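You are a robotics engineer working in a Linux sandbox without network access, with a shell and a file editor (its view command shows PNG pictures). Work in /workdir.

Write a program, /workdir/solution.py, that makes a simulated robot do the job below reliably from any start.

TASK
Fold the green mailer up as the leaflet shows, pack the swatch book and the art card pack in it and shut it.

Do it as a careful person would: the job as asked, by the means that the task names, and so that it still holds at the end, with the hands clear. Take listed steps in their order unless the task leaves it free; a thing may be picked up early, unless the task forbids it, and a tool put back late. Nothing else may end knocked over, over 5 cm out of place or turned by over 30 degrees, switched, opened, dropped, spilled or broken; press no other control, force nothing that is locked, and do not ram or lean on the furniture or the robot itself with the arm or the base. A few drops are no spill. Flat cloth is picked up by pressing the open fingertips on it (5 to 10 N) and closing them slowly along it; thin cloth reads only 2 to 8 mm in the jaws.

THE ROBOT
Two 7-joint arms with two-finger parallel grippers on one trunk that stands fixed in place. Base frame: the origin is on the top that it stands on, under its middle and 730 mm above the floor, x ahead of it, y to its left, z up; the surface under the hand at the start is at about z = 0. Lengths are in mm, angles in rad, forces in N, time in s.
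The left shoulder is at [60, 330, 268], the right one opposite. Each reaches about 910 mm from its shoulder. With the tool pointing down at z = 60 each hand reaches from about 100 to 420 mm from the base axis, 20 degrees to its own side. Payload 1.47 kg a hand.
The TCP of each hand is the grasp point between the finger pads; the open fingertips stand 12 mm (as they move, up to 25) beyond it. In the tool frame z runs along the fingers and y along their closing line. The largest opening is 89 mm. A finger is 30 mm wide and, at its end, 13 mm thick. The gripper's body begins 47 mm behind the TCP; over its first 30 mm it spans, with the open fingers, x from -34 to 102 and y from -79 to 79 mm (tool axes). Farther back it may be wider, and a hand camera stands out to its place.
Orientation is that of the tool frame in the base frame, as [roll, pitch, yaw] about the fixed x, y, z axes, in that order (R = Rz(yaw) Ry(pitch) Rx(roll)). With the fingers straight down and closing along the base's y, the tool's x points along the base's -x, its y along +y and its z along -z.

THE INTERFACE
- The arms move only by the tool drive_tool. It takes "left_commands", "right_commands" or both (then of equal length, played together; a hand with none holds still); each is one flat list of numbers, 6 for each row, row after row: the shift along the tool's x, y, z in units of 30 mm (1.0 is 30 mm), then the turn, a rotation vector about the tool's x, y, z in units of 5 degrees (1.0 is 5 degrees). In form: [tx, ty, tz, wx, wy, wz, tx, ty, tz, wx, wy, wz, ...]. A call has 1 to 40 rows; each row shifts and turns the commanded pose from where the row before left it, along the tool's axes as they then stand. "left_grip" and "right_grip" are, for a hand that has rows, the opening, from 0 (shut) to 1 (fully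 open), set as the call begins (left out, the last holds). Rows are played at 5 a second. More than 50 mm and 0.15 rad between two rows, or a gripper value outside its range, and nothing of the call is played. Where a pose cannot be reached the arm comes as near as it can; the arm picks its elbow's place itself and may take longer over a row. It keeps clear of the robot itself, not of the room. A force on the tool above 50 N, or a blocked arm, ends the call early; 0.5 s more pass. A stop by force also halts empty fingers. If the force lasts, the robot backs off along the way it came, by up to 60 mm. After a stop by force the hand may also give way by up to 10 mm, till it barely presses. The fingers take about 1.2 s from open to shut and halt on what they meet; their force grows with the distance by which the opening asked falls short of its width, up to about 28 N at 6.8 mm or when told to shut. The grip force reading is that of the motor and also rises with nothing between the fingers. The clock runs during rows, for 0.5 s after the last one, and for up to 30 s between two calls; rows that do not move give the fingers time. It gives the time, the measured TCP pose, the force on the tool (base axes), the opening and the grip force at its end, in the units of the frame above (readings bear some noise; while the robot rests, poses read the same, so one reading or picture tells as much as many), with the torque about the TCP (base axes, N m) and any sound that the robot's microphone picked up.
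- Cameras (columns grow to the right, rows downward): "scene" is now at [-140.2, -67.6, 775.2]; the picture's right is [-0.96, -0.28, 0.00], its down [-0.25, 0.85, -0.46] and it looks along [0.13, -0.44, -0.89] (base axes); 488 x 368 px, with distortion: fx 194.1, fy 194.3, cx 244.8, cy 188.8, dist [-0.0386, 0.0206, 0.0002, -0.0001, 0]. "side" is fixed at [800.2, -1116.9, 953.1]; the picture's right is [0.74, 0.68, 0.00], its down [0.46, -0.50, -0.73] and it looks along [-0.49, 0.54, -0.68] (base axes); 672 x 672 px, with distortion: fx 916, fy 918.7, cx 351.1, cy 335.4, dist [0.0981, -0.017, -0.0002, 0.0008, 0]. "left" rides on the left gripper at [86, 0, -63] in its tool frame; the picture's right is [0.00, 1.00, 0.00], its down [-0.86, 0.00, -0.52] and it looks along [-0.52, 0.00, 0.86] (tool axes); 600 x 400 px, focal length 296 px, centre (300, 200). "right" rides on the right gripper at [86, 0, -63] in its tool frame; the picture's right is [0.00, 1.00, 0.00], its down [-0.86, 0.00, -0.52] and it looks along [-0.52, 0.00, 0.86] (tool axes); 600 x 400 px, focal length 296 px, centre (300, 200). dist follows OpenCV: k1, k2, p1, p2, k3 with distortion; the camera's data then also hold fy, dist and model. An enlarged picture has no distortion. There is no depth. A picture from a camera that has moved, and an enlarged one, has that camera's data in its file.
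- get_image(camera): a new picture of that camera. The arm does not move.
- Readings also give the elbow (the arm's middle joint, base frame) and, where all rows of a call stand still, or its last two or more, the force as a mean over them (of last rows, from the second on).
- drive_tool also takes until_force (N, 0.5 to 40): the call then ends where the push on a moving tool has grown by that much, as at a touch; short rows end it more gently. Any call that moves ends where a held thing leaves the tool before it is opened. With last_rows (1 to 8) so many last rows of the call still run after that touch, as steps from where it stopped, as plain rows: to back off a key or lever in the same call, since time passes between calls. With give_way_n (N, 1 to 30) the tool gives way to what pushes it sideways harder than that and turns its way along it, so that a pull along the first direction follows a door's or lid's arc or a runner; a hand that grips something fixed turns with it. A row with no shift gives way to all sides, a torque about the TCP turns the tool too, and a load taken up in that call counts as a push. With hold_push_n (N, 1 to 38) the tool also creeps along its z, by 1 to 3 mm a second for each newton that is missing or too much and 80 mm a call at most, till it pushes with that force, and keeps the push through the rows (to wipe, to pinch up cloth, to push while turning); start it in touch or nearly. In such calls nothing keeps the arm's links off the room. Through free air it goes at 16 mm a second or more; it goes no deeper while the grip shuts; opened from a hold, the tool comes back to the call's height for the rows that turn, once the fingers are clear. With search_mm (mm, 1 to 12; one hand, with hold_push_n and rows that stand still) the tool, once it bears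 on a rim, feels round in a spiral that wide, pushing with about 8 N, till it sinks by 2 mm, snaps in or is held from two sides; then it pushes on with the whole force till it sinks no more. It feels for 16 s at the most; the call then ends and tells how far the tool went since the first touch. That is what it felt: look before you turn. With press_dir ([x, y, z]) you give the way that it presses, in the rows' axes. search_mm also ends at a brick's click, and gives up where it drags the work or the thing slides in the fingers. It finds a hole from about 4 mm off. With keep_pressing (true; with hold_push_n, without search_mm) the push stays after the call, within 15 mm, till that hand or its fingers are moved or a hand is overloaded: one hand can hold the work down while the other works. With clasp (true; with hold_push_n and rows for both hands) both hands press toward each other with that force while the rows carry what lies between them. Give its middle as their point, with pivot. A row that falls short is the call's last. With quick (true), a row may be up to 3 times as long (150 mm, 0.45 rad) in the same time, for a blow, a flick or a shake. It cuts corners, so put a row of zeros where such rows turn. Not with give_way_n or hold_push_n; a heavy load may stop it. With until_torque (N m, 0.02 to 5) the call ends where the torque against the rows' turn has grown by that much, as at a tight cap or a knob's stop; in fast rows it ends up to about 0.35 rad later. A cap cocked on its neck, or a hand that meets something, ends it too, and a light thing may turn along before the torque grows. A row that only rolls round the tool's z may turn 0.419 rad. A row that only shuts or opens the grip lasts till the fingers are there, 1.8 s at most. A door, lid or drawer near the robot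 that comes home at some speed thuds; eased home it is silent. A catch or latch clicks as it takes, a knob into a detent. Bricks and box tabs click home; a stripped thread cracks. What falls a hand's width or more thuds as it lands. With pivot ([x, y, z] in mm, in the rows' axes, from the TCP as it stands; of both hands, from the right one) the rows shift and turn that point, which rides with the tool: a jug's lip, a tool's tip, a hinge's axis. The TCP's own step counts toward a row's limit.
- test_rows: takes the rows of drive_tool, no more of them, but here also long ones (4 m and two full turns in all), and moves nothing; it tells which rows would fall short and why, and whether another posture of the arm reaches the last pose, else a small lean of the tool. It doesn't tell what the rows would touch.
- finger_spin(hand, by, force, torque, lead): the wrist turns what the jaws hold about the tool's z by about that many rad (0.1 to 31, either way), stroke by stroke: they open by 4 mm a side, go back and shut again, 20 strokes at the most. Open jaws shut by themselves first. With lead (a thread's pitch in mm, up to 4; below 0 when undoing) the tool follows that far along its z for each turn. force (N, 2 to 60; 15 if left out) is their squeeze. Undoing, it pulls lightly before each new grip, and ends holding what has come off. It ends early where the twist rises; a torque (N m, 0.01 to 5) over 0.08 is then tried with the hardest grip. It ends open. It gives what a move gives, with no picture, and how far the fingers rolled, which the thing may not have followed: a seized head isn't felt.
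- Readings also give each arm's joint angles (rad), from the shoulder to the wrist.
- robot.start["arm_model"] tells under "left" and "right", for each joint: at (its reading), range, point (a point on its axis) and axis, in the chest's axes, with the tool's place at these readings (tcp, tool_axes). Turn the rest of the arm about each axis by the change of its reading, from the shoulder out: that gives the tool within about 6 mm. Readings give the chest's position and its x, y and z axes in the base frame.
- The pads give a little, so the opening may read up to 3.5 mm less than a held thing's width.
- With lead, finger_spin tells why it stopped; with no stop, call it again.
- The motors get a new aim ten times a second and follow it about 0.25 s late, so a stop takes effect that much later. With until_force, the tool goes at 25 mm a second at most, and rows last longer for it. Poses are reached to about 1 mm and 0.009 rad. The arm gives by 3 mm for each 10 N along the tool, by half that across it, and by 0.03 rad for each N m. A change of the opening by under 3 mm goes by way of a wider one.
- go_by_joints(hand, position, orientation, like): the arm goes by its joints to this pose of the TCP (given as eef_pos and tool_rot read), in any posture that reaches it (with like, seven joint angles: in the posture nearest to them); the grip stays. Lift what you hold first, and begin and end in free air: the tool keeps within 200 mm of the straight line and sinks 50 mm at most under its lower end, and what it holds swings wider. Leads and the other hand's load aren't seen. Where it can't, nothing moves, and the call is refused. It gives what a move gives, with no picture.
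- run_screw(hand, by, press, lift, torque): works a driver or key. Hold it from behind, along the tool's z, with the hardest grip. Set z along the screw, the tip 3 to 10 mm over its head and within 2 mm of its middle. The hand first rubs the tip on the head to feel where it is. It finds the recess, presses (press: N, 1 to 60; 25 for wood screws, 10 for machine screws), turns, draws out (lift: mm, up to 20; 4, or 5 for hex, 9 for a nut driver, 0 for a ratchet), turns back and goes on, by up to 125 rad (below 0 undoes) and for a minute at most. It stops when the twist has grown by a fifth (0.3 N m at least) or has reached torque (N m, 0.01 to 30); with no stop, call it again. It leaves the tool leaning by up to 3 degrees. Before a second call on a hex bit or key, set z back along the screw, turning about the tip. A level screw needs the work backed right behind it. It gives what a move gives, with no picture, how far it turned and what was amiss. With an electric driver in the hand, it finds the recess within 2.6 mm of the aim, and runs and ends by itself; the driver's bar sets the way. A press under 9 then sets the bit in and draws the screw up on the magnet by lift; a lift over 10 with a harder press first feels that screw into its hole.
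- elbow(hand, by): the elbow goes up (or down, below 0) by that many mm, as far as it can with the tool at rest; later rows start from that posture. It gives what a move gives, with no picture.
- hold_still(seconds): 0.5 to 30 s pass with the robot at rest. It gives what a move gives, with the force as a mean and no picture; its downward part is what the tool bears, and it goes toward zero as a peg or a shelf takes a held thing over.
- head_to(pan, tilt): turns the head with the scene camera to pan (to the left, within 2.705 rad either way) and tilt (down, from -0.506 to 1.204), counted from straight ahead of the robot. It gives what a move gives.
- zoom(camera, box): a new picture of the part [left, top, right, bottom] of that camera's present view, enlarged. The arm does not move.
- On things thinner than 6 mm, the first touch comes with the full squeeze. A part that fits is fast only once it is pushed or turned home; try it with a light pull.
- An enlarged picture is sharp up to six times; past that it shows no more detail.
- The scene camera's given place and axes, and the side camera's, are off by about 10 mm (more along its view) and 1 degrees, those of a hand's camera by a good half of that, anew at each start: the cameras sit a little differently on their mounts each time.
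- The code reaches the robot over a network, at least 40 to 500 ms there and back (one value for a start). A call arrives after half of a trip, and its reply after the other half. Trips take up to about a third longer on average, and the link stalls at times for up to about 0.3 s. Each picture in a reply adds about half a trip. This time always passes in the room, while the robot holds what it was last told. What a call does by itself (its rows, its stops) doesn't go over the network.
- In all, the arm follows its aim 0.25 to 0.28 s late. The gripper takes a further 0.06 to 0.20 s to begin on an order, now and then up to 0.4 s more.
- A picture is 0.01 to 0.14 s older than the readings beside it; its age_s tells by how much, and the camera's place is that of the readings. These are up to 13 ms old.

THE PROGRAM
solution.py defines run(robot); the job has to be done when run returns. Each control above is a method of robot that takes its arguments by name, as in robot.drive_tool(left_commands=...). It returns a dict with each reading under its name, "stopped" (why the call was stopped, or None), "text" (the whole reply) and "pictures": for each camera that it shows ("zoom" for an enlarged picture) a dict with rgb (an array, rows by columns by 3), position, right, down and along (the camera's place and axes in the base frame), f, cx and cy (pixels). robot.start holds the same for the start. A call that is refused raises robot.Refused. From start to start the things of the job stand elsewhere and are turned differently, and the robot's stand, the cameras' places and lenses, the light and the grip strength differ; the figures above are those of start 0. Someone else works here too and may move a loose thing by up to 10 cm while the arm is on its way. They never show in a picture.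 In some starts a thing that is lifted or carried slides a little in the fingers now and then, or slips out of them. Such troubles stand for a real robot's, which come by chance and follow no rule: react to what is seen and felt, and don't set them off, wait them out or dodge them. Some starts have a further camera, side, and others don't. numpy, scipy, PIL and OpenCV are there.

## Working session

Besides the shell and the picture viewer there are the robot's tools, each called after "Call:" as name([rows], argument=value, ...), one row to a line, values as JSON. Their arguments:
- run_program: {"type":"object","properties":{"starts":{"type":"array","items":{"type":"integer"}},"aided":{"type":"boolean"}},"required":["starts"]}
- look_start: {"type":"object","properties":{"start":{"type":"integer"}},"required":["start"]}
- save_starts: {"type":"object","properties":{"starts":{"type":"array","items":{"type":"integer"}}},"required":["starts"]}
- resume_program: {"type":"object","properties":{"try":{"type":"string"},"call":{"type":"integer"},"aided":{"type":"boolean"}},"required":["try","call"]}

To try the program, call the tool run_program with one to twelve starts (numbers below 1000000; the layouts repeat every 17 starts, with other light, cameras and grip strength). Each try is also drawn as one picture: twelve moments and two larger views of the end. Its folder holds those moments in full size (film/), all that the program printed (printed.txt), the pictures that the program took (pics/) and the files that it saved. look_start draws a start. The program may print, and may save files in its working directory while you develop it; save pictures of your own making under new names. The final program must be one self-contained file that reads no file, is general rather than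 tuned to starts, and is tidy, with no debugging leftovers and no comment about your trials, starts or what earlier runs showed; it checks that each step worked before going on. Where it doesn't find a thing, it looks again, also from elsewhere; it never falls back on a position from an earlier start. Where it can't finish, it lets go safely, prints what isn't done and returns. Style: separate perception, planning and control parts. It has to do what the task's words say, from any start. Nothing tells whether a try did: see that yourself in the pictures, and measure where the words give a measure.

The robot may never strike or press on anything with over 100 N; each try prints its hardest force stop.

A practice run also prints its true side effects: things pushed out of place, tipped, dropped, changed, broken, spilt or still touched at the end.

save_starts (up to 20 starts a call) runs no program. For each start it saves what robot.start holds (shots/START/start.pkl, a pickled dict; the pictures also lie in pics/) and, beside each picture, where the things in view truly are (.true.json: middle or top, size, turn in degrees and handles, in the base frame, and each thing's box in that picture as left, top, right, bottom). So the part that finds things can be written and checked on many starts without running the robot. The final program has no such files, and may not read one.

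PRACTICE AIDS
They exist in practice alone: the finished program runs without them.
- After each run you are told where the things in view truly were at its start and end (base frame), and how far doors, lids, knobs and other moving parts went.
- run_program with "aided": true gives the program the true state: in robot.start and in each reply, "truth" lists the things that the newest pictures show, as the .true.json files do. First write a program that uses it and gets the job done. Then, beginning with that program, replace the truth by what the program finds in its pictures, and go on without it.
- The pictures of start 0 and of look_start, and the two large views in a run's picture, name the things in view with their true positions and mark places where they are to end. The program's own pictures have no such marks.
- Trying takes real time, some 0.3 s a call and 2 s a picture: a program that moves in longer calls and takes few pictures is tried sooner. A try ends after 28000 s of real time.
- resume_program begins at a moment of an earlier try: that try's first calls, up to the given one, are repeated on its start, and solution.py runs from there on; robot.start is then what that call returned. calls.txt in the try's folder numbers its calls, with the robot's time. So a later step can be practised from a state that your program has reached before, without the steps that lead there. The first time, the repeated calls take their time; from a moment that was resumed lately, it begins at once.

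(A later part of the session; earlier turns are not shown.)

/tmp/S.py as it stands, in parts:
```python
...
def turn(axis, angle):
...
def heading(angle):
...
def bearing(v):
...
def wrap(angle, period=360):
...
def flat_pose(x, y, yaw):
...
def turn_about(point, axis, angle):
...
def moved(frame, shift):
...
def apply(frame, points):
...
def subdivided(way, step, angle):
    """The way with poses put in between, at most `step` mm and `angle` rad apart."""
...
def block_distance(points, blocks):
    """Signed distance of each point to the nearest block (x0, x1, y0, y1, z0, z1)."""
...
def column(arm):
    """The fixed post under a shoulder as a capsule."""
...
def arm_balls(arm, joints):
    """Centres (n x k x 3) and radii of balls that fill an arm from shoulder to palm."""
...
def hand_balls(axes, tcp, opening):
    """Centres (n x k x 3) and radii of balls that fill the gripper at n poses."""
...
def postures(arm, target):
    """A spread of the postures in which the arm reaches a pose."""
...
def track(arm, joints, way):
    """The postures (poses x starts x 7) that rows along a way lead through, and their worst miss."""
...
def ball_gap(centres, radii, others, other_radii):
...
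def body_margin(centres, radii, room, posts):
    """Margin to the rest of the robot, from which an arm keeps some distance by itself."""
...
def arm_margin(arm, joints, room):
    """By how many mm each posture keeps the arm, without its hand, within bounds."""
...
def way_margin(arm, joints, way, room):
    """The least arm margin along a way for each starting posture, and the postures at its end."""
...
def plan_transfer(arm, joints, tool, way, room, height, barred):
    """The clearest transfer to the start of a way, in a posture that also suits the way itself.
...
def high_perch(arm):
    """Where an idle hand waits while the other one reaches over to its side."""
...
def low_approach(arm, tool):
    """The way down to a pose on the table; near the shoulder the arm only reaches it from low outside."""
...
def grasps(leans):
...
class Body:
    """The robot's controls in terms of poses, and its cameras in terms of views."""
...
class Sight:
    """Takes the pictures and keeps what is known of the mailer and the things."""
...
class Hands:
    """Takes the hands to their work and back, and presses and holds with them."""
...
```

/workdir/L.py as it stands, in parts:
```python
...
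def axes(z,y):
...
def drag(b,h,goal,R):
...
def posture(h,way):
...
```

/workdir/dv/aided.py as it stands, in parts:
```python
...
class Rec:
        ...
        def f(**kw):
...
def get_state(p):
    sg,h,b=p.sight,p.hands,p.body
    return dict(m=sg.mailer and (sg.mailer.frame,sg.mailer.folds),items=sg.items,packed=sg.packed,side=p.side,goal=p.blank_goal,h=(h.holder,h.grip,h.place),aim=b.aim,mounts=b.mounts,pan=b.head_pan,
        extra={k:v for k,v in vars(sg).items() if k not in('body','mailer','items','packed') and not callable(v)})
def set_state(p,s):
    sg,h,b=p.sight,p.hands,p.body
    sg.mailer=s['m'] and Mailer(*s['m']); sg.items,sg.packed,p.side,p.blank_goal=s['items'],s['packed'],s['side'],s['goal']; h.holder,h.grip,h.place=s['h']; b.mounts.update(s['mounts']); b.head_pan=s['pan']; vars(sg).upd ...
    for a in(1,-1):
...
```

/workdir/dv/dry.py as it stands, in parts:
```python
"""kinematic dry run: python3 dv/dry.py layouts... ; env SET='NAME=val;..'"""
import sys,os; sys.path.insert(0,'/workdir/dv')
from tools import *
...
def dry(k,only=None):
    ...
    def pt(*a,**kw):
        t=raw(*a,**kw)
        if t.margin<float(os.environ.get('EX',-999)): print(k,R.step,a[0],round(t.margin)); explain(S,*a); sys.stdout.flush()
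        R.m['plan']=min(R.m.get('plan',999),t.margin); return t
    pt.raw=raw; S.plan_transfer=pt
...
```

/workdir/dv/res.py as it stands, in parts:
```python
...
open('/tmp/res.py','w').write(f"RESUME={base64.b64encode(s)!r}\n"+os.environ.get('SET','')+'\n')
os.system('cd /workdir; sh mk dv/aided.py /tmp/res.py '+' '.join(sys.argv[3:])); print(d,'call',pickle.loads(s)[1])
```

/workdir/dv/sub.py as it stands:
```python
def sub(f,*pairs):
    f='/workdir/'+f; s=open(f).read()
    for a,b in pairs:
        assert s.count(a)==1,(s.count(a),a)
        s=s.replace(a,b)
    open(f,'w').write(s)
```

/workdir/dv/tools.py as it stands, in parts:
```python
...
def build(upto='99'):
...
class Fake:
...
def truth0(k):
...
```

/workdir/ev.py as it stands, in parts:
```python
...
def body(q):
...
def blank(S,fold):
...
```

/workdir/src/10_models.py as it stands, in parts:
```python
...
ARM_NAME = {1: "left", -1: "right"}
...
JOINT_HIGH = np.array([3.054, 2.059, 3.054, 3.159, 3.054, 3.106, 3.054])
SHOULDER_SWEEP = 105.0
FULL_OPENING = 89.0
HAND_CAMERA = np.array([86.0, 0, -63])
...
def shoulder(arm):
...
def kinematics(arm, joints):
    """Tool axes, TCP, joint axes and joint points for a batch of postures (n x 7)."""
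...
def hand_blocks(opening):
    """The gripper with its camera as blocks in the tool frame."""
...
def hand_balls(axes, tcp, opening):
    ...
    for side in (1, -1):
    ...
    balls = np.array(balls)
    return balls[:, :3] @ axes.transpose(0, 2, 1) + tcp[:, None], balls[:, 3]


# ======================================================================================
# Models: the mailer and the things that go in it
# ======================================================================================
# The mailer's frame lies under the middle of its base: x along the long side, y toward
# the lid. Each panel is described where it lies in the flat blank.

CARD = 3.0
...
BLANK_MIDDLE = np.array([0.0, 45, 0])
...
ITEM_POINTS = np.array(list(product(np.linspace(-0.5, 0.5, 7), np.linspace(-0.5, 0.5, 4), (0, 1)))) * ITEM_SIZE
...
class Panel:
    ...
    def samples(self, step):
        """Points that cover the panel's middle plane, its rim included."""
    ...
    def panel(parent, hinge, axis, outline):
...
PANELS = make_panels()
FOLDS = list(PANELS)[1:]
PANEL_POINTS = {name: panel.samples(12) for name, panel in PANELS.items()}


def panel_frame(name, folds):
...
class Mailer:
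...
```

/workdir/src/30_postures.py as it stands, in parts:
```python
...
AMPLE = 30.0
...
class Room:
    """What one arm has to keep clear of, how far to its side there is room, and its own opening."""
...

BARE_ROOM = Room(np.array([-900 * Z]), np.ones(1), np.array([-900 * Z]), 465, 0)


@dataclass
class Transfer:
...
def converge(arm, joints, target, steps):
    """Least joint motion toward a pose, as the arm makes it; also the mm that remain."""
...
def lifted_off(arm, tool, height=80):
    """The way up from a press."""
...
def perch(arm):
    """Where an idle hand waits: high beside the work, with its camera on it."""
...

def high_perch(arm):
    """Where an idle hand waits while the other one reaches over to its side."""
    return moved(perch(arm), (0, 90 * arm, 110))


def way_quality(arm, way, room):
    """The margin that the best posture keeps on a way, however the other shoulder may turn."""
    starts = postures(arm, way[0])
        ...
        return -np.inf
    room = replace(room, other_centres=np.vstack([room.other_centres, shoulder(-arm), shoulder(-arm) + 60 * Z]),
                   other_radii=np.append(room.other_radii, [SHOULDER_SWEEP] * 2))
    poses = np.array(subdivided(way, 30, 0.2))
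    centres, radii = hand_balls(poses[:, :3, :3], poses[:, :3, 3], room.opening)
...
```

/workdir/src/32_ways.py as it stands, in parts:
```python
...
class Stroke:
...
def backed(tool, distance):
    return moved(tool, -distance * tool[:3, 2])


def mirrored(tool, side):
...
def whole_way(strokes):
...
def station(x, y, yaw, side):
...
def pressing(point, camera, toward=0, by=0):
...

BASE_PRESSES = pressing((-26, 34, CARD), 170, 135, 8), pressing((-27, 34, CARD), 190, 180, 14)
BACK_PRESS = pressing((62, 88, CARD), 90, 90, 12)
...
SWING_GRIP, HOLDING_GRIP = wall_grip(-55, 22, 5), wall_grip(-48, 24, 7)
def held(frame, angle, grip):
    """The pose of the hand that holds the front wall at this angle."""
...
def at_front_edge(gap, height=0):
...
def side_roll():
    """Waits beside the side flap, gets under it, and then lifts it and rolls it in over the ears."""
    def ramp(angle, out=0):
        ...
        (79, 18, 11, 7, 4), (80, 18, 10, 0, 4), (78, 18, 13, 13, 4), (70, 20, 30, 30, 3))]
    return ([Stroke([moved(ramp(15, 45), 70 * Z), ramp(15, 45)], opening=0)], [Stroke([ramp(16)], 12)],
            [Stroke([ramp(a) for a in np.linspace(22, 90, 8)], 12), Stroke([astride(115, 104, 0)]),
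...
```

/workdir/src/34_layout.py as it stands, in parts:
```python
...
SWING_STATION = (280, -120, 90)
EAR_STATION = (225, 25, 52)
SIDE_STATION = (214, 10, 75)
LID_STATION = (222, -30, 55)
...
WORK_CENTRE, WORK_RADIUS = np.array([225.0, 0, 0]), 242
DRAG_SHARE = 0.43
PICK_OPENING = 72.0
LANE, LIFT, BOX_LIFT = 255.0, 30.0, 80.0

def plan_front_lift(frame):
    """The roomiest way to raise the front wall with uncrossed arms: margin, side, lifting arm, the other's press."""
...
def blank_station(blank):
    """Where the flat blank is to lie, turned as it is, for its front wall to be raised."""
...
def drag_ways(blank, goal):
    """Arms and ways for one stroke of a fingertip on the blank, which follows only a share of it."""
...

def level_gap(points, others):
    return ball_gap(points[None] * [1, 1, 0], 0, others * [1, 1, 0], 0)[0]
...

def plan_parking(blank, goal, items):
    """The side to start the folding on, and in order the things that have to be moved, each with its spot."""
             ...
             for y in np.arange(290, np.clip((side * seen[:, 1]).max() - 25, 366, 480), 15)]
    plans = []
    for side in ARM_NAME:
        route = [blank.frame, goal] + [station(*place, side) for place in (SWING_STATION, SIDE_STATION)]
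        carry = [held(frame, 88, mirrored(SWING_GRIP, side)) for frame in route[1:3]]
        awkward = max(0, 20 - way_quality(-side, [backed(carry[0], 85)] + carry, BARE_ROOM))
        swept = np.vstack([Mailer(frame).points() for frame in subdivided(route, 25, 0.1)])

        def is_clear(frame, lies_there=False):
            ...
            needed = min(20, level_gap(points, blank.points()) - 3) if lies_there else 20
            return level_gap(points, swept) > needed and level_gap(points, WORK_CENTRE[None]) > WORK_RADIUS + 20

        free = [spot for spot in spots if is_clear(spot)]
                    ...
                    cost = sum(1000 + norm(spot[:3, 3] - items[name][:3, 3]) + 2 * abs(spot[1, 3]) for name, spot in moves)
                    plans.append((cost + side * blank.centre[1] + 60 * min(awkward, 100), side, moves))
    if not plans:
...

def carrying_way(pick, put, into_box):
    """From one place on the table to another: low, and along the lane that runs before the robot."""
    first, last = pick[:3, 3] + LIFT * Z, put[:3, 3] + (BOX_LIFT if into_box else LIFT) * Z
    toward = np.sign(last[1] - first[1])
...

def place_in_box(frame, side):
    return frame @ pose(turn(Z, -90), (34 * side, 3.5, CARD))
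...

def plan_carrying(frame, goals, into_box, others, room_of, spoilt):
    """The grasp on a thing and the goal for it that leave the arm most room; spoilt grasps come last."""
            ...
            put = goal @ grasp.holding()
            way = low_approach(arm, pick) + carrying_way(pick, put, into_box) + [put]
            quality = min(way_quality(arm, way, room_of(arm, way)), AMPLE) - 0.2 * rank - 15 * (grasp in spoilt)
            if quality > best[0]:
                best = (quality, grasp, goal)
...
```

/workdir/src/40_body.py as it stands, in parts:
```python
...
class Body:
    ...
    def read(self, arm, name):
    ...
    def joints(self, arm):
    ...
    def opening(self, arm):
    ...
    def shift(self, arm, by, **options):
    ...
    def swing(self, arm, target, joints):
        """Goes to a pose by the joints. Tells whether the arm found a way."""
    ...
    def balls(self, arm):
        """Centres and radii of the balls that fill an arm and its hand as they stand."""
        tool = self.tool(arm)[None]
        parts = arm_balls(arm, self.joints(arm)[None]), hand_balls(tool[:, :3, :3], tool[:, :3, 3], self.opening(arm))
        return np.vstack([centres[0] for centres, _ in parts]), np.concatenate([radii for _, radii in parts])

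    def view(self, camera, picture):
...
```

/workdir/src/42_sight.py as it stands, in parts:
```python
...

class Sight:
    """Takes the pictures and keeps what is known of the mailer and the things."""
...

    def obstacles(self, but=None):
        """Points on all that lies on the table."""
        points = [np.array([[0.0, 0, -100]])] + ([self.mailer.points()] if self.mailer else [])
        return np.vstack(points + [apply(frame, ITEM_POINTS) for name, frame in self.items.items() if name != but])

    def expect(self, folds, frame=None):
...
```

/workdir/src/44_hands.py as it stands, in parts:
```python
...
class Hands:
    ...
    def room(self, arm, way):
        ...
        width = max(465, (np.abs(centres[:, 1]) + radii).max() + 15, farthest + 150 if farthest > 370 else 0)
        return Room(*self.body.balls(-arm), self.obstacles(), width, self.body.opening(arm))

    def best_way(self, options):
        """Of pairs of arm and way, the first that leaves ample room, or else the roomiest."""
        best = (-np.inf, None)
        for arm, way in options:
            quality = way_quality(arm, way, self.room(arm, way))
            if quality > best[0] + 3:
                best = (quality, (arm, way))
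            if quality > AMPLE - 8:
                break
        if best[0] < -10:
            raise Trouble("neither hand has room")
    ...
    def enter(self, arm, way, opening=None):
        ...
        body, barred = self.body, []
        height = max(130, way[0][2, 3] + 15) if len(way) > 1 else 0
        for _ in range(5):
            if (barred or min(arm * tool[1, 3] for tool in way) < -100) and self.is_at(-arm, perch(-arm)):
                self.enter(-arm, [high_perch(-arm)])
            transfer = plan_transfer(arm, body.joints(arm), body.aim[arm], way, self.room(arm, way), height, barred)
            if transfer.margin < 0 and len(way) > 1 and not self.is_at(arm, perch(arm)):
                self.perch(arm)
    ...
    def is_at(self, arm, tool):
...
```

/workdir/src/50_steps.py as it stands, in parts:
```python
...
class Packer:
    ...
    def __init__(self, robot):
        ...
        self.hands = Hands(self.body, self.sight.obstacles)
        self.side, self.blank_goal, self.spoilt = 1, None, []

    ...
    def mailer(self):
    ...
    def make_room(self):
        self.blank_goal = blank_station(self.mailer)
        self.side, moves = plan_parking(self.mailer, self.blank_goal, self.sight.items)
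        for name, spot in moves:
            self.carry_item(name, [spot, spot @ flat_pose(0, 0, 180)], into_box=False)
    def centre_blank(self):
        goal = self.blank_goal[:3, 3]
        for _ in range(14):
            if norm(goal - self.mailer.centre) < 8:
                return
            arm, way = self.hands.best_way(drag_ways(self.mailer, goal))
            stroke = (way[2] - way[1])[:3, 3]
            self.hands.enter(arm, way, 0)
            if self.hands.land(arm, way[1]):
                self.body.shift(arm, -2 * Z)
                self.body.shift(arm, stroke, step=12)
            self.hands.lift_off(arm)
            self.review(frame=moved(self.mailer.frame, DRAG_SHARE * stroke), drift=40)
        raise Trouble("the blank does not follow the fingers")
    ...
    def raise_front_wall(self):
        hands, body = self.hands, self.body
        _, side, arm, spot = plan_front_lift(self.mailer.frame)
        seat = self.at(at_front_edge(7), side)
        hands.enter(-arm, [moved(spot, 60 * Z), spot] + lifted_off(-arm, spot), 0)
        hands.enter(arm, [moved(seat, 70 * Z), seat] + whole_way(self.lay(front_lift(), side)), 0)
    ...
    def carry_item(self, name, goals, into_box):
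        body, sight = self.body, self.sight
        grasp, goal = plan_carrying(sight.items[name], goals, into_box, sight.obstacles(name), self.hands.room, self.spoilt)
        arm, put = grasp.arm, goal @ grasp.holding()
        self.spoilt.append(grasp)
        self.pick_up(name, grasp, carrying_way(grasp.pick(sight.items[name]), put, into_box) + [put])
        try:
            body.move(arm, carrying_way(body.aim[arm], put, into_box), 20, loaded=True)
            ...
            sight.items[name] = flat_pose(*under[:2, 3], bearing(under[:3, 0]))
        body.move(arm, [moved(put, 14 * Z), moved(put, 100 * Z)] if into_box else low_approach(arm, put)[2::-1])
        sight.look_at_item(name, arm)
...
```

```bash
cd /workdir && export OMP_NUM_THREADS=1 OPENBLAS_NUM_THREADS=1 && python3 tab.py | cut -c1-140; cat > /tmp/a.py <<'E'
import sys,re; sys.path.insert(0,'/workdir/dv')
from tools import *
import numpy as np
S=build('59')
F=S.flat_pose(17,-121,112); spot=S.flat_pose(255,290,0)
for g in S.grasps((0,12,-12,22,-22,32)):
    pick=g.pick(F); way=S.low_approach(g.arm,pick)
    room=S.replace(S.BARE_ROOM,opening=72)
    E=S.postures(g.arm,way[0])
    if not len(E): continue
    m=S.way_margin(g.arm,E,way,room)[0]; k=m.argmax(); Q=S.track(g.arm,E[k:k+1],way)[0][:,0]
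    P=np.array(S.subdivided(way,30,.2)); hc,hr=S.hand_balls(P[:,:3,:3],P[:,:3,3],72)
    hm=S.body_margin(hc,hr,room,[S.column(1),S.column(-1)]).min()
    if min(m[k],hm)<-10: continue
    c,r=S.arm_balls(g.arm,Q); C=np.vstack([c.reshape(-1,3),hc.reshape(-1,3)]); Rr=np.concatenate([np.tile(r,len(c)),np.tile(hr,len(hc))])
    out=[]
    for T in(S.high_perch(-g.arm),S.moved(S.high_perch(-g.arm),(60,-60*g.arm,0))):
        O=S.postures(-g.arm,T); O=O[abs(O[:,2])<1.7]; gap=S.ball_gap(*S.arm_balls(-g.arm,O),C,Rr); am=S.arm_margin(-g.arm,O,S.BARE_ROOM); j=np.minimum(2*gap-26,am).argmax()
        out.append((round(gap[j]),round(am[j]),O[j,:3].round(1).tolist()))
    print(g,round(m[k]),round(hm),out)
E
python3 /tmp/a.py
```

```text
0 M ([239.0, -383.0], 114.0) sw ([101.0, -643.0], -60.0) pk ([17.0, -121.0], 112.0) lf ([-201.0, -443.0], 88.0) L [460.0, -52.0, 254.7] R [6
1 M ([318.0, -295.0], 88.0) sw ([184.0, -553.0], 160.0) pk ([190.0, 22.0], 139.0) lf ([-138.0, -410.0], 88.0) L [513.6, -5.2, 238.7] R [68.2
2 M ([247.0, -350.0], 86.0) sw ([134.0, -732.0], 7.0) pk ([139.0, -112.0], 8.0) lf [] L [460.2, -48.4, 212.6] R [68.1, -730.3, 269.9] []
3 M ([265.0, -272.0], 84.0) sw ([247.0, -612.0], -96.0) pk ([94.0, -49.0], 80.0) lf [] L [459.4, -56.2, 212.4] R [68.3, -730.3, 342.6] []
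4 M ([75.0, -149.0], -166.0) sw ([200.0, -546.0], 40.0) pk ([144.0, 44.0], 12.0) lf [] L [462.1, -27.9, 285.9] R [68.3, -730.6, 273.2] []
5 M ([178.0, 62.0], 126.0) sw ([309.0, 343.0], -54.0) pk ([288.0, -306.0], -143.0) lf ([491.0, 12.0], -97.0) L [407.8, 219.0, 254.8] R [451.
6 M ([265.0, -9.0], 92.0) sw ([246.0, -392.0], 88.0) pk ([262.0, 266.0], 38.0) lf [] L [384.9, 71.6, 289.4] R [391.5, -246.6, 329.9] []
7 M ([214.0, -49.0], 119.0) sw ([284.0, -487.0], -60.0) pk ([18.0, 129.0], 39.0) lf [('pan tray leaflet', [-206.0, -840.0, 393.0])] L [462.1
8 M ([272.0, -361.0], 93.0) sw ([200.0, -623.0], 134.0) pk ([161.0, -152.0], -102.0) lf [] L [462.5, -20.4, 301.0] R [68.2, -730.3, 258.9] [
9 M ([256.0, -192.0], 78.0) sw ([104.0, -594.0], 49.0) pk ([38.0, 115.0], 46.0) lf [('pan tray leaflet', [-206.0, -940.0, 393.0]), ('easel l
10 M ([250.0, -441.0], 83.0) sw ([116.0, -681.0], -51.0) pk ([86.0, -160.0], -85.0) lf [] L [462.1, -25.5, 290.3] R [68.2, -730.4, 304.2] []
11 M ([183.0, -136.0], 67.0) sw ([235.0, -498.0], -14.0) pk ([239.0, 204.0], -97.0) lf [] L [455.3, -83.5, 305.8] R [68.3, -730.5, 342.3] []
12 M ([204.0, -270.0], 84.0) sw ([77.0, -607.0], -6.0) pk ([120.0, 33.0], -43.0) lf [] L [456.3, -75.2, 275.6] R [68.3, -730.3, 282.5] []
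13 M ([199.0, -258.0], 102.0) sw ([13.0, -612.0], -118.0) pk ([287.0, -50.0], -37.0) lf [] L [386.3, -64.3, 281.1] R [367.2, -520.7, 310.0] 
14 M ([238.0, -333.0], 89.0) sw ([101.0, -591.0], -56.0) pk ([282.0, 37.0], -168.0) lf [('easel leaflet', [-156.0, -990.0, 83.0])] L [462.8,
15 M ([228.0, 437.0], 77.0) sw ([38.0, 677.0], -161.0) pk ([88.0, 101.0], 91.0) lf [] L [68.4, 730.4, 341.0] R [459.7, 54.0, 259.2] []
16 M ([227.0, -238.0], 111.0) sw ([32.0, -529.0], 84.0) pk ([230.0, 24.0], -138.0) lf [] L [461.9, -27.8, 290.0] R [68.2, -730.4, 271.3] []
Grasp(arm=1, end=180, lean=0, across=0) 20 38 [(50, 74, [-1.1, -0.4, 0.7]), (39, 24, [-2.3, -0.8, 1.0])]
Grasp(arm=1, end=0, lean=-12, across=0) 54 9 [(16, 62, [-0.9, -0.4, 0.6]), (8, -4, [-2.0, -0.5, 1.2])]
Grasp(arm=1, end=180, lean=12, across=0) 58 11 [(16, 62, [-0.9, -0.4, 0.6]), (8, -4, [-2.0, -0.5, 1.2])]
Grasp(arm=1, end=180, lean=-12, across=0) -6 15 [(65, 103, [-1.5, -0.6, 0.8]), (84, 24, [-2.3, -0.8, 1.0])]
Grasp(arm=1, end=0, lean=0, across=-10) 14 -10 [(46, 74, [-1.1, -0.4, 0.7]), (23, 24, [-2.3, -0.8, 1.0])]
Grasp(arm=1, end=180, lean=0, across=10) 6 38 [(46, 74, [-1.1, -0.4, 0.7]), (38, 24, [-2.3, -0.8, 1.0])]
Grasp(arm=1, end=180, lean=0, across=-10) 41 33 [(52, 74, [-1.1, -0.4, 0.7]), (51, 24, [-2.3, -0.8, 1.0])]
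Grasp(arm=-1, end=180, lean=0, across=10) 3 -2 [(170, 131, [-1.7, -0.7, 0.8]), (213, 24, [-2.3, -0.8, 1.0])]
Grasp(arm=1, end=0, lean=-12, across=10) 64 2 [(30, 74, [-1.1, -0.4, 0.7]), (12, -4, [-2.0, -0.5, 1.2])]
Grasp(arm=1, end=0, lean=-12, across=-10) 53 16 [(11, 45, [-0.6, -0.3, 0.4]), (10, -4, [-2.0, -0.5, 1.2])]
Grasp(arm=1, end=180, lean=12, across=10) 54 3 [(8, 45, [-0.6, -0.3, 0.4]), (8, -4, [-2.0, -0.5, 1.2])]
Grasp(arm=1, end=180, lean=12, across=-10) 68 22 [(30, 74, [-1.1, -0.4, 0.7]), (12, -4, [-2.0, -0.5, 1.2])]
Grasp(arm=1, end=180, lean=-12, across=-10) 16 8 [(66, 103, [-1.5, -0.6, 0.8]), (81, 24, [-2.3, -0.8, 1.0])]
Grasp(arm=1, end=0, lean=-22, across=10) 27 23 [(-6, -38, [0.4, -0.3, -0.4]), (-7, -25, [-1.9, -0.3, 1.3])]
Grasp(arm=1, end=180, lean=22, across=-10) 27 -2 [(-6, -38, [0.4, -0.3, -0.4]), (-7, -25, [-1.9, -0.3, 1.3])]
```

```bash
cd /workdir && export OMP_NUM_THREADS=1 OPENBLAS_NUM_THREADS=1
cat > /tmp/e.py <<'E'
import sys,re; sys.path.insert(0,'/workdir/dv')
from sub import sub
s=open('/workdir/src/34_layout.py').read()
a,b=s.index('def plan_front_lift'),s.index('def level_gap')
s=s[:a]+s[b:]
a=s.index('def plan_parking')
s=s[:a]+'''def blank_station(frame):
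    """Where the flat blank is to lie for its front wall to be raised; it may stay a little askew."""
    return flat_pose(218, 0, 90 + np.clip(wrap(bearing(frame[:3, 0]) - 90), -14, 14))


def misplacement(frame):
    goal = blank_station(frame)
    return np.hypot(norm((frame - goal)[:3, 3]), 2.5 * wrap(bearing(frame[:3, 0]) - bearing(goal[:3, 0])))


def dragged(frame, start, stroke):
    """The poses that the blank passes as a fingertip is drawn over it: it follows by a share and turns."""
    frames = [frame]
    for done in (0.25, 0.75):
        middle = apply(frames[-1], BLANK_MIDDLE)
        spin = DRAG_TURN * np.cross(start + done * stroke - middle, stroke / 2)[2]
        frames.append(moved(turn_about(middle, Z, spin) @ frames[-1], DRAG_SHARE * stroke / 2))
    return frames


def is_on_blank(frame, point):
    x, y, _ = apply(inv(frame), point)
    return any(abs(x) < wide and low < y < high for wide, low, high in ((200, -36, 36), (115, -88, 90), (60, -92, 250)))


def useful_drags(frame):
    """Start, stroke and poses of the drags that bring the blank nearer to its station, the best first."""
    direct = (blank_station(frame) - frame)[:3, 3] / DRAG_SHARE
    lengths = {min(norm(direct), longest) for longest in (100, 160, 230)} | {50, 100, 160}
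    drags = []
    for spot, length, angle in product(DRAG_SPOTS, lengths, range(0, 360, 20)):
        stroke = length * heading(bearing(direct) + angle)
        start = apply(frame, (*spot, CARD)) - (1 - DRAG_SHARE) * stroke / 2
        frames = dragged(frame, start, stroke)
        gain = misplacement(frame) - misplacement(frames[-1])
        if gain > 2 and all(is_on_blank(at, start + k / 2 * stroke) for k, at in enumerate(frames)):
            drags.append((gain, start, stroke, frames))
    return [drag[1:] for drag in sorted(drags, key=lambda drag: -drag[0])]


def drag_options(frame, things):
    """Arm, way and the blank's next pose for drags on which the blank keeps clear of things and stands."""
    def clearance(at):
        points = apply(at, BLANK_POINTS)
        return min(level_gap(points, things) - 15, 398 - points[:, 0].max(), 70 + points[:, 0].min())

    needed = min(0, clearance(frame) - 1)
    for start, stroke, frames in useful_drags(frame):
        line = np.linspace(start, start + stroke, 5) * [1, 1, 0]
        if line[:, 0].max() > 345 or norm(line, axis=1).min() < 110 or min(map(clearance, frames[1:])) < needed:
            continue
        for arm in sorted(ARM_NAME, key=lambda arm: -arm * line[2, 1]):
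            reach = norm(line - shoulder(arm) * [1, 1, 0], axis=1)
            away = bearing(line[2] - shoulder(arm))
            for camera in (0, 60, -60) if 205 < reach.min() and reach.max() < 680 else ():
                first, last = (pressing(point, away + camera, away, np.interp(reach.min(), (230, 290), (15, 0)))
                               for point in (start, start + stroke))
                yield arm, [moved(first, 70 * Z), first, last] + lifted_off(arm, last), frames[-1]


'''+s[a:]
open('/workdir/src/34_layout.py','w').write(s)
sub('src/34_layout.py',("SIDE_STATION = (214, 10, 75)","SIDE_STATION = (214, -28, 75)"),
("DRAG_SHARE = 0.43\n","DRAG_SHARE, DRAG_TURN = 0.43, 0.63e-3\nDRAG_SPOTS = (0, 45), (0, 0), (0, -55), (0, 120), (0, 190), (70, 45), (-70, 45), (110, 0), (-110, 0), (160, 0), (-160, 0)\n"),
("def plan_parking(blank, goal, items):","def plan_parking(blank, items):"),
('''    plans = []
    for side in ARM_NAME:
        route = [blank.frame, goal] + [station(*place, side) for place in (SWING_STATION, SIDE_STATION)]
        carry = [held(frame, 88, mirrored(SWING_GRIP, side)) for frame in route[1:3]]
        awkward = max(0, 20 - way_quality(-side, [backed(carry[0], 85)] + carry, BARE_ROOM))
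        swept = np.vstack([Mailer(frame).points() for frame in subdivided(route, 25, 0.1)])
''','''    goal, plans = blank_station(blank.frame), []
    low_hands = [station(*SIDE_STATION, side) @ mirrored(whole_way(side_roll()[0])[-1], side) for side in ARM_NAME]
    for side in ARM_NAME:
        route = [blank.frame, goal] + [station(*place, side) for place in (SWING_STATION, SIDE_STATION)]
        swept = np.vstack([apply(frame, BLANK_POINTS) for frame in subdivided(route, 25, 0.1)])
'''),
('''            return level_gap(points, swept) > needed and level_gap(points, WORK_CENTRE[None]) > WORK_RADIUS + 20
''','''            return (level_gap(points, swept) > needed and level_gap(points, WORK_CENTRE[None]) > WORK_RADIUS + 20
                    and all(block_distance(apply(inv(tool), points), hand_blocks(0)).min() > 7 for tool in low_hands))
'''),
(" + 60 * min(awkward, 100), side, moves))",", side, moves))"))
sub('src/10_models.py',("SHOULDER_SWEEP = 105.0\n",""),
("PANEL_POINTS = {name: panel.samples(12) for name, panel in PANELS.items()}\n","PANEL_POINTS = {name: panel.samples(12) for name, panel in PANELS.items()}\nBLANK_POINTS = np.vstack([panel.samples(25) for panel in PANELS.values()])\n"),
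('''    return balls[:, :3] @ axes.transpose(0, 2, 1) + tcp[:, None], balls[:, 3]
''','''    return balls[:, :3] @ axes.transpose(0, 2, 1) + tcp[:, None], balls[:, 3]


def all_balls(arm, joints, opening):
    """Centres and radii of the balls that fill an arm and its hand in one posture."""
    parts = arm_balls(arm, joints[None]), hand_balls(*kinematics(arm, joints[None])[:2], opening)
    return np.vstack([centres[0] for centres, _ in parts]), np.concatenate([radii for _, radii in parts])
'''))
sub('src/40_body.py',('''        """Centres and radii of the balls that fill an arm and its hand as they stand."""
        tool = self.tool(arm)[None]
        parts = arm_balls(arm, self.joints(arm)[None]), hand_balls(tool[:, :3, :3], tool[:, :3, 3], self.opening(arm))
        return np.vstack([centres[0] for centres, _ in parts]), np.concatenate([radii for _, radii in parts])
''','''        return all_balls(arm, self.joints(arm), self.opening(arm))
'''))
sub('src/30_postures.py',('''def high_perch(arm):
    """Where an idle hand waits while the other one reaches over to its side."""
    return moved(perch(arm), (0, 90 * arm, 110))
''','''def stand_back(arm):
    """Pose and posture in which an idle arm waits while the other one reaches over to its side."""
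    tool = moved(perch(arm), (0, 90 * arm, 110))
    return tool, converge(arm, np.array([[-1.1, -0.4, 0.7, 1.6, 0.5, 2.0, 0.8]]), tool, 8)[0][0]
'''),
('''on a way, however the other shoulder may turn."""''','''on a way."""'''),
('''    room = replace(room, other_centres=np.vstack([room.other_centres, shoulder(-arm), shoulder(-arm) + 60 * Z]),
                   other_radii=np.append(room.other_radii, [SHOULDER_SWEEP] * 2))
''',''),
('''BARE_ROOM = Room(np.array([-900 * Z]), np.ones(1), np.array([-900 * Z]), 465, 0)


''',''))
sub('dv/tools.py',("    return m\ndef start","    m.BARE_ROOM=m.Room(np.array([-900*m.Z]),np.ones(1),np.array([-900*m.Z]),465,0)\n    return m\ndef start"))
sub('src/32_ways.py',("BASE_PRESSES = pressing((-26, 34, CARD), 170, 135, 8), pressing((-27, 34, CARD), 190, 180, 14)","BASE_PRESS = pressing((-27, 34, CARD), 190, 180, 14)"),
("[moved(ramp(15, 45), 70 * Z), ramp(15, 45)]","[moved(ramp(15, 28), 70 * Z), ramp(15, 28)]"))
sub('src/44_hands.py',('''        return Room(*self.body.balls(-arm), self.obstacles(), width, self.body.opening(arm))
''','''        other = self.body.balls(-arm)
        if self.is_crossing(arm, way):
            other = all_balls(-arm, stand_back(-arm)[1], self.body.opening(-arm))
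        return Room(*other, self.obstacles(), width, self.body.opening(arm))

    def is_crossing(self, arm, way):
        """Whether the other arm is perched and will have to stand back for this way."""
        return min(arm * tool[1, 3] for tool in way) < -90 and self.is_at(-arm, perch(-arm))
'''),
('''        """Of pairs of arm and way, the first that leaves ample room, or else the roomiest."""
        best = (-np.inf, None)
        for arm, way in options:
            quality = way_quality(arm, way, self.room(arm, way))
            if quality > best[0] + 3:
                best = (quality, (arm, way))
            if quality > AMPLE - 8:
                break
''','''        """Of options that begin with arm and way, the first that leaves enough room, or else the roomiest."""
        best = (-np.inf, None)
        for rank, option in enumerate(options):
            arm, way = option[:2]
            quality = way_quality(arm, way, self.room(arm, way))
            if quality > best[0] + 3:
                best = (quality, option)
            if best[0] > AMPLE - 12 - 0.1 * rank:
                break
'''),
('''            if (barred or min(arm * tool[1, 3] for tool in way) < -100) and self.is_at(-arm, perch(-arm)):
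                self.enter(-arm, [high_perch(-arm)])
''','''            if self.is_crossing(arm, way) or barred and self.is_at(-arm, perch(-arm)):
                body.swing(-arm, *stand_back(-arm))
'''))
sub('src/50_steps.py',("self.side, self.blank_goal, self.spoilt = 1, None, []","self.side, self.spoilt = 1, []"),
('''        self.blank_goal = blank_station(self.mailer)
        self.side, moves = plan_parking(self.mailer, self.blank_goal, self.sight.items)
''','''        self.side, moves = plan_parking(self.mailer, self.sight.items)
'''),
('''        goal = self.blank_goal[:3, 3]
        for _ in range(14):
            if norm(goal - self.mailer.centre) < 8:
                return
            arm, way = self.hands.best_way(drag_ways(self.mailer, goal))
            stroke = (way[2] - way[1])[:3, 3]
''','''        for _ in range(25):
            if misplacement(self.mailer.frame) < 9:
                return
            arm, way, frame = self.hands.best_way(drag_options(self.mailer.frame, self.sight.item_points()))
'''),
("self.body.shift(arm, stroke, step=12)","self.body.shift(arm, (way[2] - way[1])[:3, 3], step=12)"),
("self.review(frame=moved(self.mailer.frame, DRAG_SHARE * stroke), drift=40)","self.review(frame=frame, drift=40)"),
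('''        _, side, arm, spot = plan_front_lift(self.mailer.frame)
        seat = self.at(at_front_edge(7), side)
''','''        side = arm = 1 if self.mailer.yaw > 90 else -1
        seat, spot = self.at(at_front_edge(7), side), self.at(BASE_PRESS, side)
'''))
sub('src/42_sight.py',('''    def obstacles(self, but=None):
        """Points on all that lies on the table."""
        points = [np.array([[0.0, 0, -100]])] + ([self.mailer.points()] if self.mailer else [])
        return np.vstack(points + [apply(frame, ITEM_POINTS) for name, frame in self.items.items() if name != but])
''','''    def item_points(self, but=None):
        return np.vstack([NOWHERE] + [apply(frame, ITEM_POINTS) for name, frame in self.items.items() if name != but])

    def obstacles(self, but=None):
        """Points on all that lies on the table."""
        return np.vstack([self.item_points(but), self.mailer.points() if self.mailer else NOWHERE])
'''),("class Sight:","NOWHERE = np.array([[-9e3, 0, 0]])\n\n\nclass Sight:"))
sub('dv/aided.py',("goal=p.blank_goal,",""),("sg.items,sg.packed,p.side,p.blank_goal=s['items'],s['packed'],s['side'],s['goal']","sg.items,sg.packed,p.side=s['items'],s['packed'],s['side']"))
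E
python3 /tmp/e.py; time STOP=crease LIM=-5 EX=-15 WHY=1 python3 dv/dry.py | grep -v "^ *[0-9]* [a-z ]* wide=-[0-9]*[lr]\[[-0-9,]*\] $" | cut -c1-170
```

```text
4 bring the blank before the robot 1 -32
  from [359. 188. 381.] to [ 133. -172.   97.] [ 0.  0. -1.] x [ 0.1 -1.   0. ]
  own 19 {'other': (19, 1)} 9 hand {'mast': 19, 'other': -4} swing -45
  own 19 {'other': (19, 2)} 10 hand {'mast': 19, 'other': -4} swing -45
  own 19 {'other': (19, 2)} 10 hand {'mast': 19, 'other': -4} swing -45
11 put the things aside -1 -21
  from [ 359. -188.  381.] to [239. 204. 141.] [ 0.  0. -1.] x [-0.1 -1.   0. ]
  own 20 {'ez': (20, 18), 'lim': (28, 0), 'other': (23, 18)} 19 hand {} swing -674
  own 20 {'ez': (20, 19), 'lim': (28, 0), 'other': (23, 19)} 20 hand {} swing -674
  own 20 {'ez': (20, 19), 'lim': (28, 0), 'other': (23, 19)} 20 hand {} swing -674
 0 bring the blank before t wide=-44r[341,-423,223] TROUBLE neither hand has room
 0 side 1 calls 117
 1 put the things aside     other=-13r[255,290,141] 
 1 crease the back wall     mast=-8l[187,-18,69] 
 1 side 1 calls 80
 2 bring the blank before t wide=-40r[351,-418,224] TROUBLE neither hand has room
 2 side 1 calls 50
 3 put the things aside     leaf=-14l[317,279,68] mast=-5l[93,-57,92] 
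 3 bring the blank before t  TROUBLE neither hand has room
 3 side 1 calls 39
 4 put the things aside     other=-13r[255,290,141] 
 4 bring the blank before t plan=-32 TROUBLE the left arm has no clear way
 4 side 1 calls 85
 5 crease the back wall     mast=-8r[187,18,69] 
 5 side -1 calls 99
 6 crease the back wall     mast=-8r[187,18,69] 
 6 side -1 calls 61
 7 put the things aside     arm=-8r[260,290,181]other[ 0.9 0.8 0.5 1.1 -0.2 1.4 1.3] plan=-14 
 7 bring the blank before t  TROUBLE neither hand has room
 7 side 1 calls 25
 8 bring the blank before t wide=-47r[294,-429,23] TROUBLE neither hand has room
 8 side 1 calls 49
 9 crease the back wall     mast=-8l[187,-18,69] 
 9 side 1 calls 71
10 bring the blank before t wide=-251r[223,-617,130] TROUBLE neither hand has room
10 side 1 calls 57
11 put the things aside     other=-13r[255,290,141] plan=-21 
11 crease the back wall     mast=-8l[187,-18,69] 
11 side 1 calls 71
12 put the things aside     leaf=-14l[317,279,68] 
12 crease the back wall     mast=-8l[187,-18,69] 
12 side 1 calls 80
13 crease the back wall     mast=-8l[187,-18,69] 
13 side 1 calls 82
14 put the things aside     other=-13r[255,290,141] 
14 bring the blank before t wide=-20r[303,-398,23] TROUBLE neither hand has room
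14 side 1 calls 61
15 bring the blank before t wide=-140l[279,492,97] TROUBLE neither hand has room
15 side -1 calls 129
16 put the things aside     other=-13r[255,290,141] 
16 bring the blank before t wide=-24r[275,-405,23] TROUBLE neither hand has room
16 side 1 calls 61
real	3m18.600s
user	6m2.240s
sys	0m21.500s
```

```bash
cd /workdir && export OMP_NUM_THREADS=1 OPENBLAS_NUM_THREADS=1 && cat > dv/drag.py <<'E'
import sys,re; sys.path.insert(0,'/workdir/dv')
from tools import *
import numpy as np
S=build('59')
def go(k):
    T=truth0(k); f=lambda t:S.flat_pose(*t['centre'][:2],t['yaw']); r=dict(start(k)); b=S.Body(Fake(r)); b.reading=r
    for arm,n in S.ARM_NAME.items():
        P=S.perch(arm); q=S.converge(arm,np.array([[0,-.4,.2,2,.4,1.7,1.1]]),P,8)[0][0]; r[n+'_joint angles']=q; b.aim[arm]=P; r[n+'_width']=0
    sg=S.Sight(b); sg.mailer=S.Mailer(f(T['green mailer'])); sg.items={n:f(T[n]) for n in S.ITEMS}; h=S.Hands(b,sg.obstacles)
    side,moves=S.plan_parking(sg.mailer,sg.items); sg.items.update(moves); out=f"{k} {[m[1][:2,3].round().tolist() for m in moves]} "; t0=time.time()
    for i in range(25):
        F=sg.mailer.frame; out+=f"({F[0,3]:.0f},{F[1,3]:.0f},{sg.mailer.yaw:.0f})"
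        if S.misplacement(F)<9: break
        try: arm,way,fr=h.best_way(S.drag_options(F,sg.item_points()))
        except S.Trouble:
            P=S.apply(F,S.BLANK_POINTS); out+=f" STUCK useful {len(S.useful_drags(F))} options {len(list(S.drag_options(F,sg.item_points())))} gap {S.level_gap(P,sg.item_points()):.0f} x {P[:,0].min():.0f} {P[:,0].max():.0f}"; break
        out+='LR'[arm<0]+f"{S.way_quality(arm,way,h.room(arm,way)):.0f}"; sg.mailer=S.Mailer(fr)
    return out+f' {(time.time()-t0)/max(i,1):.1f}s'
from multiprocessing import Pool
with Pool(2) as P:
    for r in P.map(go,[int(a) for a in sys.argv[1:]] or range(17)): print(r)
E
python3 dv/drag.py 0 2 3 4 7 8 10 14 15 16
```

```text
0 [[255.0, 290.0]] (239,-383,114)R30(228,-275,128)R25(183,-176,142)R55(168,-104,149)L17(176,-5,152)L23(194,-50,143)L17(186,-10,139)L49(209,-12,136)R21(217,6,133)L26(209,-16,127)R18(234,16,119)R24(220,-4,113) STUCK useful 7 options 0 gap 60 x -53 365 1.7s
2 [[255.0, 290.0]] (247,-350,86)R22(238,-240,100)R28(227,-131,115)L25(221,-35,111)L32(218,-1,110) STUCK useful 0 options 0 gap 51 x -57 360 1.1s
3 [[255.0, 290.0]] (265,-272,84)R40(248,-166,95)R28(228,-58,109)L33(218,-1,108) STUCK useful 0 options 0 gap 48 x -59 357 1.3s
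4 [[255.0, 290.0]] (75,-149,-166)L25(166,-105,-169)R20(175,-36,-170)R20(174,-91,178)R44(178,-49,178)L24(153,-16,175)L21(178,-57,165)R42(174,-14,165)R19(173,-62,154)R36(185,-21,154)R20(192,-63,144)R15(195,5,144)R23(199,-43,134)L14(204,2,131)R33(245,18,121)R26(212,-11,113)L36(230,0,109)R43(219,-2,107) 2.2s
7 [[255.0, 290.0]] (214,-49,119)R18(219,-3,115) STUCK useful 4 options 0 gap 65 x -52 366 2.6s
8 [[255.0, 290.0]] (272,-361,93)R27(257,-257,101)R35(240,-154,108)R45(225,-53,112)L30(218,-1,111) STUCK useful 0 options 0 gap 52 x -57 360 1.2s
10 [[255.0, 290.0]] (250,-441,83)R32(277,-339,92)R23(260,-235,101)R30(241,-132,107)L43(223,-32,112)L31(218,-1,111) STUCK useful 0 options 0 gap 52 x -57 360 1.1s
14 [[255.0, 290.0]] (238,-333,89)R26(231,-223,103)R24(221,-114,118)R30(220,-18,113)R47(226,1,111)R47(218,-1,110) STUCK useful 0 options 0 gap 51 x -57 359 1.2s
15 [[255.0, -290.0]] (228,437,77)L36(222,328,63)L44(215,220,50)L41(175,120,36)R15(172,19,32)R28(195,19,35)R26(191,-9,37)L18(205,38,46)R13(206,-3,50)L40(228,-9,55)L18(214,9,60)L43(231,-4,64)L24(212,6,69)R32(220,4,71) STUCK useful 5 options 0 gap 51 x -56 360 1.3s
16 [[255.0, 290.0]] (227,-238,111)R20(219,-131,122)L41(219,-34,119)R29(234,3,114)R24(215,-4,109)L38(220,-2,108) STUCK useful 0 options 0 gap 49 x -57 359 1.0s
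```

```bash
cd /workdir && export OMP_NUM_THREADS=1 OPENBLAS_NUM_THREADS=1 && cat > /tmp/e.py <<'E'
import sys,re; sys.path.insert(0,'/workdir/dv')
from sub import sub
sub('src/34_layout.py',("- 90), -14, 14))","- 90), -10, 10))"),
('''    goal = blank_station(frame)
    return np.hypot(norm((frame - goal)[:3, 3]), 2.5 * wrap(bearing(frame[:3, 0]) - bearing(goal[:3, 0])))
''','''    goal = blank_station(frame)
    askew = abs(wrap(bearing(frame[:3, 0]) - bearing(goal[:3, 0])))
    return np.hypot(norm((frame - goal)[:3, 3]), 2.5 * askew) + 1.8 * askew


def is_at_station(blank):
    return norm(blank.centre - blank_station(blank.frame)[:3, 3]) < 9 and abs(blank.yaw - 90) < 22
'''))
sub('src/50_steps.py',("misplacement(self.mailer.frame) < 9","is_at_station(self.mailer)"))
sub('dv/drag.py',("S.misplacement(F)<9","S.is_at_station(sg.mailer)"))
E
python3 /tmp/e.py; python3 dv/drag.py
```

```text
0 [[255.0, 290.0]] (239,-383,114)R24(229,-276,126)R24(184,-177,140)L22(210,-143,133)R17(219,-49,126)L30(244,12,120)L20(220,-5,113)L41(239,5,109)R27(219,-4,104) 1.7s
1 [[255.0, 290.0]] (318,-295,88)L17(286,-192,100)R42(253,-99,100)R32(220,-6,100) 0.8s
2 [[255.0, 290.0]] (247,-350,86)R22(238,-240,100)R39(229,-138,105)L41(220,-37,109)R32(233,2,105)R34(213,-4,100) 1.0s
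3 [[255.0, 290.0]] (265,-272,84)R40(248,-166,95)R53(230,-64,101)L45(218,-0,101) 0.8s
4 [[255.0, 290.0]] (75,-149,-166)L15(144,-117,-176)L36(183,-59,-179)L23(181,-38,179)R19(149,-14,175)R24(172,-55,165)R21(180,-101,155)L33(181,-58,155)R18(193,-105,145)L40(188,-62,145)R15(195,6,145)R22(197,-42,134)L14(204,3,131)R31(207,-46,122)R18(220,-4,117)L29(242,-1,111)R20(219,-3,107) 3.2s
5 [[255.0, -365.0], [255.0, -290.0]] (178,62,126)L45(222,-7,115)L39(240,3,111)R23(219,-4,106) 1.2s
6 [[255.0, -290.0]] (265,-9,92)R36(218,1,93) 1.4s
7 [[255.0, 290.0]] (214,-49,119)R22(237,-10,112)R23(217,-10,108)L47(233,2,104)R42(219,-3,100) 0.8s
8 [[255.0, 290.0]] (272,-361,93)R39(257,-258,99)R52(241,-156,106)L38(262,-62,101)R27(218,-2,98) 1.1s
9 [[255.0, 290.0]] (256,-192,78)R20(238,-85,91)R27(218,0,91) 0.9s
10 [[255.0, 290.0]] (250,-441,83)R32(277,-339,92)R23(260,-235,101)R60(241,-132,107)R29(259,-39,102)R39(218,-2,100) 1.1s
11 [[255.0, 290.0]] (183,-136,67)L54(210,-34,76)R73(219,4,81) 1.0s
12 [[255.0, 290.0]] (204,-270,84)L25(208,-197,89)R63(213,-94,95)L43(218,0,95) 1.5s
13 [[255.0, 290.0]] (199,-258,102)L12(202,-182,112)R27(211,-85,110)L30(219,-3,107) 5.9s
14 [[255.0, 290.0]] (238,-333,89)R26(231,-223,103)R38(224,-122,107)R39(220,-25,105)L42(227,-2,103)R54(218,-1,101) 1.7s
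15 [[255.0, -290.0]] (228,437,77)L36(222,328,63)L44(215,220,50)R18(234,185,57)L38(226,87,59)L30(219,3,63)R25(242,-1,68)L20(219,3,73) 2.6s
16 [[255.0, 290.0]] (227,-238,111)R20(219,-131,122)L41(219,-34,119)L21(248,-6,111)L29(219,-4,106) 1.8s
```

```bash
cd /workdir && export OMP_NUM_THREADS=1 OPENBLAS_NUM_THREADS=1 && cat > /tmp/e.py <<'E'
import sys,re; sys.path.insert(0,'/workdir/dv')
from sub import sub
sub('src/34_layout.py',("if gain > 2 and","if gain > 0.5 and"),
("others, room_of, spoilt):","others, quality_of, spoilt):"),
('''            way = low_approach(arm, pick) + carrying_way(pick, put, into_box) + [put]
            quality = min(way_quality(arm, way, room_of(arm, way)), AMPLE) - 0.2 * rank - 15 * (grasp in spoilt)
''','''            way = low_approach(arm, pick) + carrying_way(pick, put, into_box) + [put] + way_off(arm, put, into_box)
            handicap = 0.2 * rank + 15 * (grasp in spoilt)
            quality = quality_of(arm, way, best[0] + handicap) - handicap
'''),
('''def place_in_box(''','''def way_off(arm, put, in_box):
    return [moved(put, 14 * Z), moved(put, 100 * Z)] if in_box else low_approach(arm, put)[2::-1]


def place_in_box('''))
sub('src/44_hands.py',('''            arm, way = option[:2]
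            quality = way_quality(arm, way, self.room(arm, way))
''','''            quality = self.quality(*option[:2], best[0] + 3)
'''),
('''    def best_way(self, options):''','''    def transfer(self, arm, way, barred=()):
        height = max(130, way[0][2, 3] + 15) if len(way) > 1 else 0
        return plan_transfer(arm, self.body.joints(arm), self.body.aim[arm], way, self.room(arm, way), height, barred)

    def quality(self, arm, way, to_beat):
        """The margin on a way and, unless that is too small already, on getting there."""
        margin = min(way_quality(arm, way, self.room(arm, way)), AMPLE)
        return min(margin, self.transfer(arm, way).margin + 12) if margin > max(to_beat, -30) else margin

    def best_way(self, options):'''),
('''        height = max(130, way[0][2, 3] + 15) if len(way) > 1 else 0
        for _ in range(5):''','''        for _ in range(5):'''),
("            transfer = plan_transfer(arm, body.joints(arm), body.aim[arm], way, self.room(arm, way), height, barred)\n","            transfer = self.transfer(arm, way, barred)\n"))
sub('src/50_steps.py',("sight.obstacles(name), self.hands.room, self.spoilt)","sight.obstacles(name),\n                                    self.hands.quality, self.spoilt)"),
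("put, into_box) + [put])\n","put, into_box)\n                     + [put] + way_off(arm, put, into_box))\n"),
("[moved(put, 14 * Z), moved(put, 100 * Z)] if into_box else low_approach(arm, put)[2::-1])","way_off(arm, put, into_box))"))
sub('dv/dry.py',('''        t=raw(*a,**kw)
''','''        t=raw(*a,**kw)
        if sys._getframe(2).f_code.co_name=='quality': return t
'''))
E
python3 /tmp/e.py; time STOP=crease LIM=-5 EX=-15 WHY=1 python3 dv/dry.py 0 1 3 4 7 9 11 15 | grep -v "^ *[0-9]* [a-z ]* wide=-[0-9]*[lr]\[[-0-9,]*\] $" | grep -v "mast=-8" | cut -c1-170;  sh mk dv/aided.py
```

```text
 0 side 1 calls 124
 1 side 1 calls 77
 3 put the things aside     plan=-9 mast=-7l[93,-54,93] 
 3 side 1 calls 78
 4 side 1 calls 204
 7 side 1 calls 87
 9 side 1 calls 72
11 side 1 calls 72
15 side -1 calls 113
real	5m37.412s
user	8m11.914s
sys	0m37.649s
```

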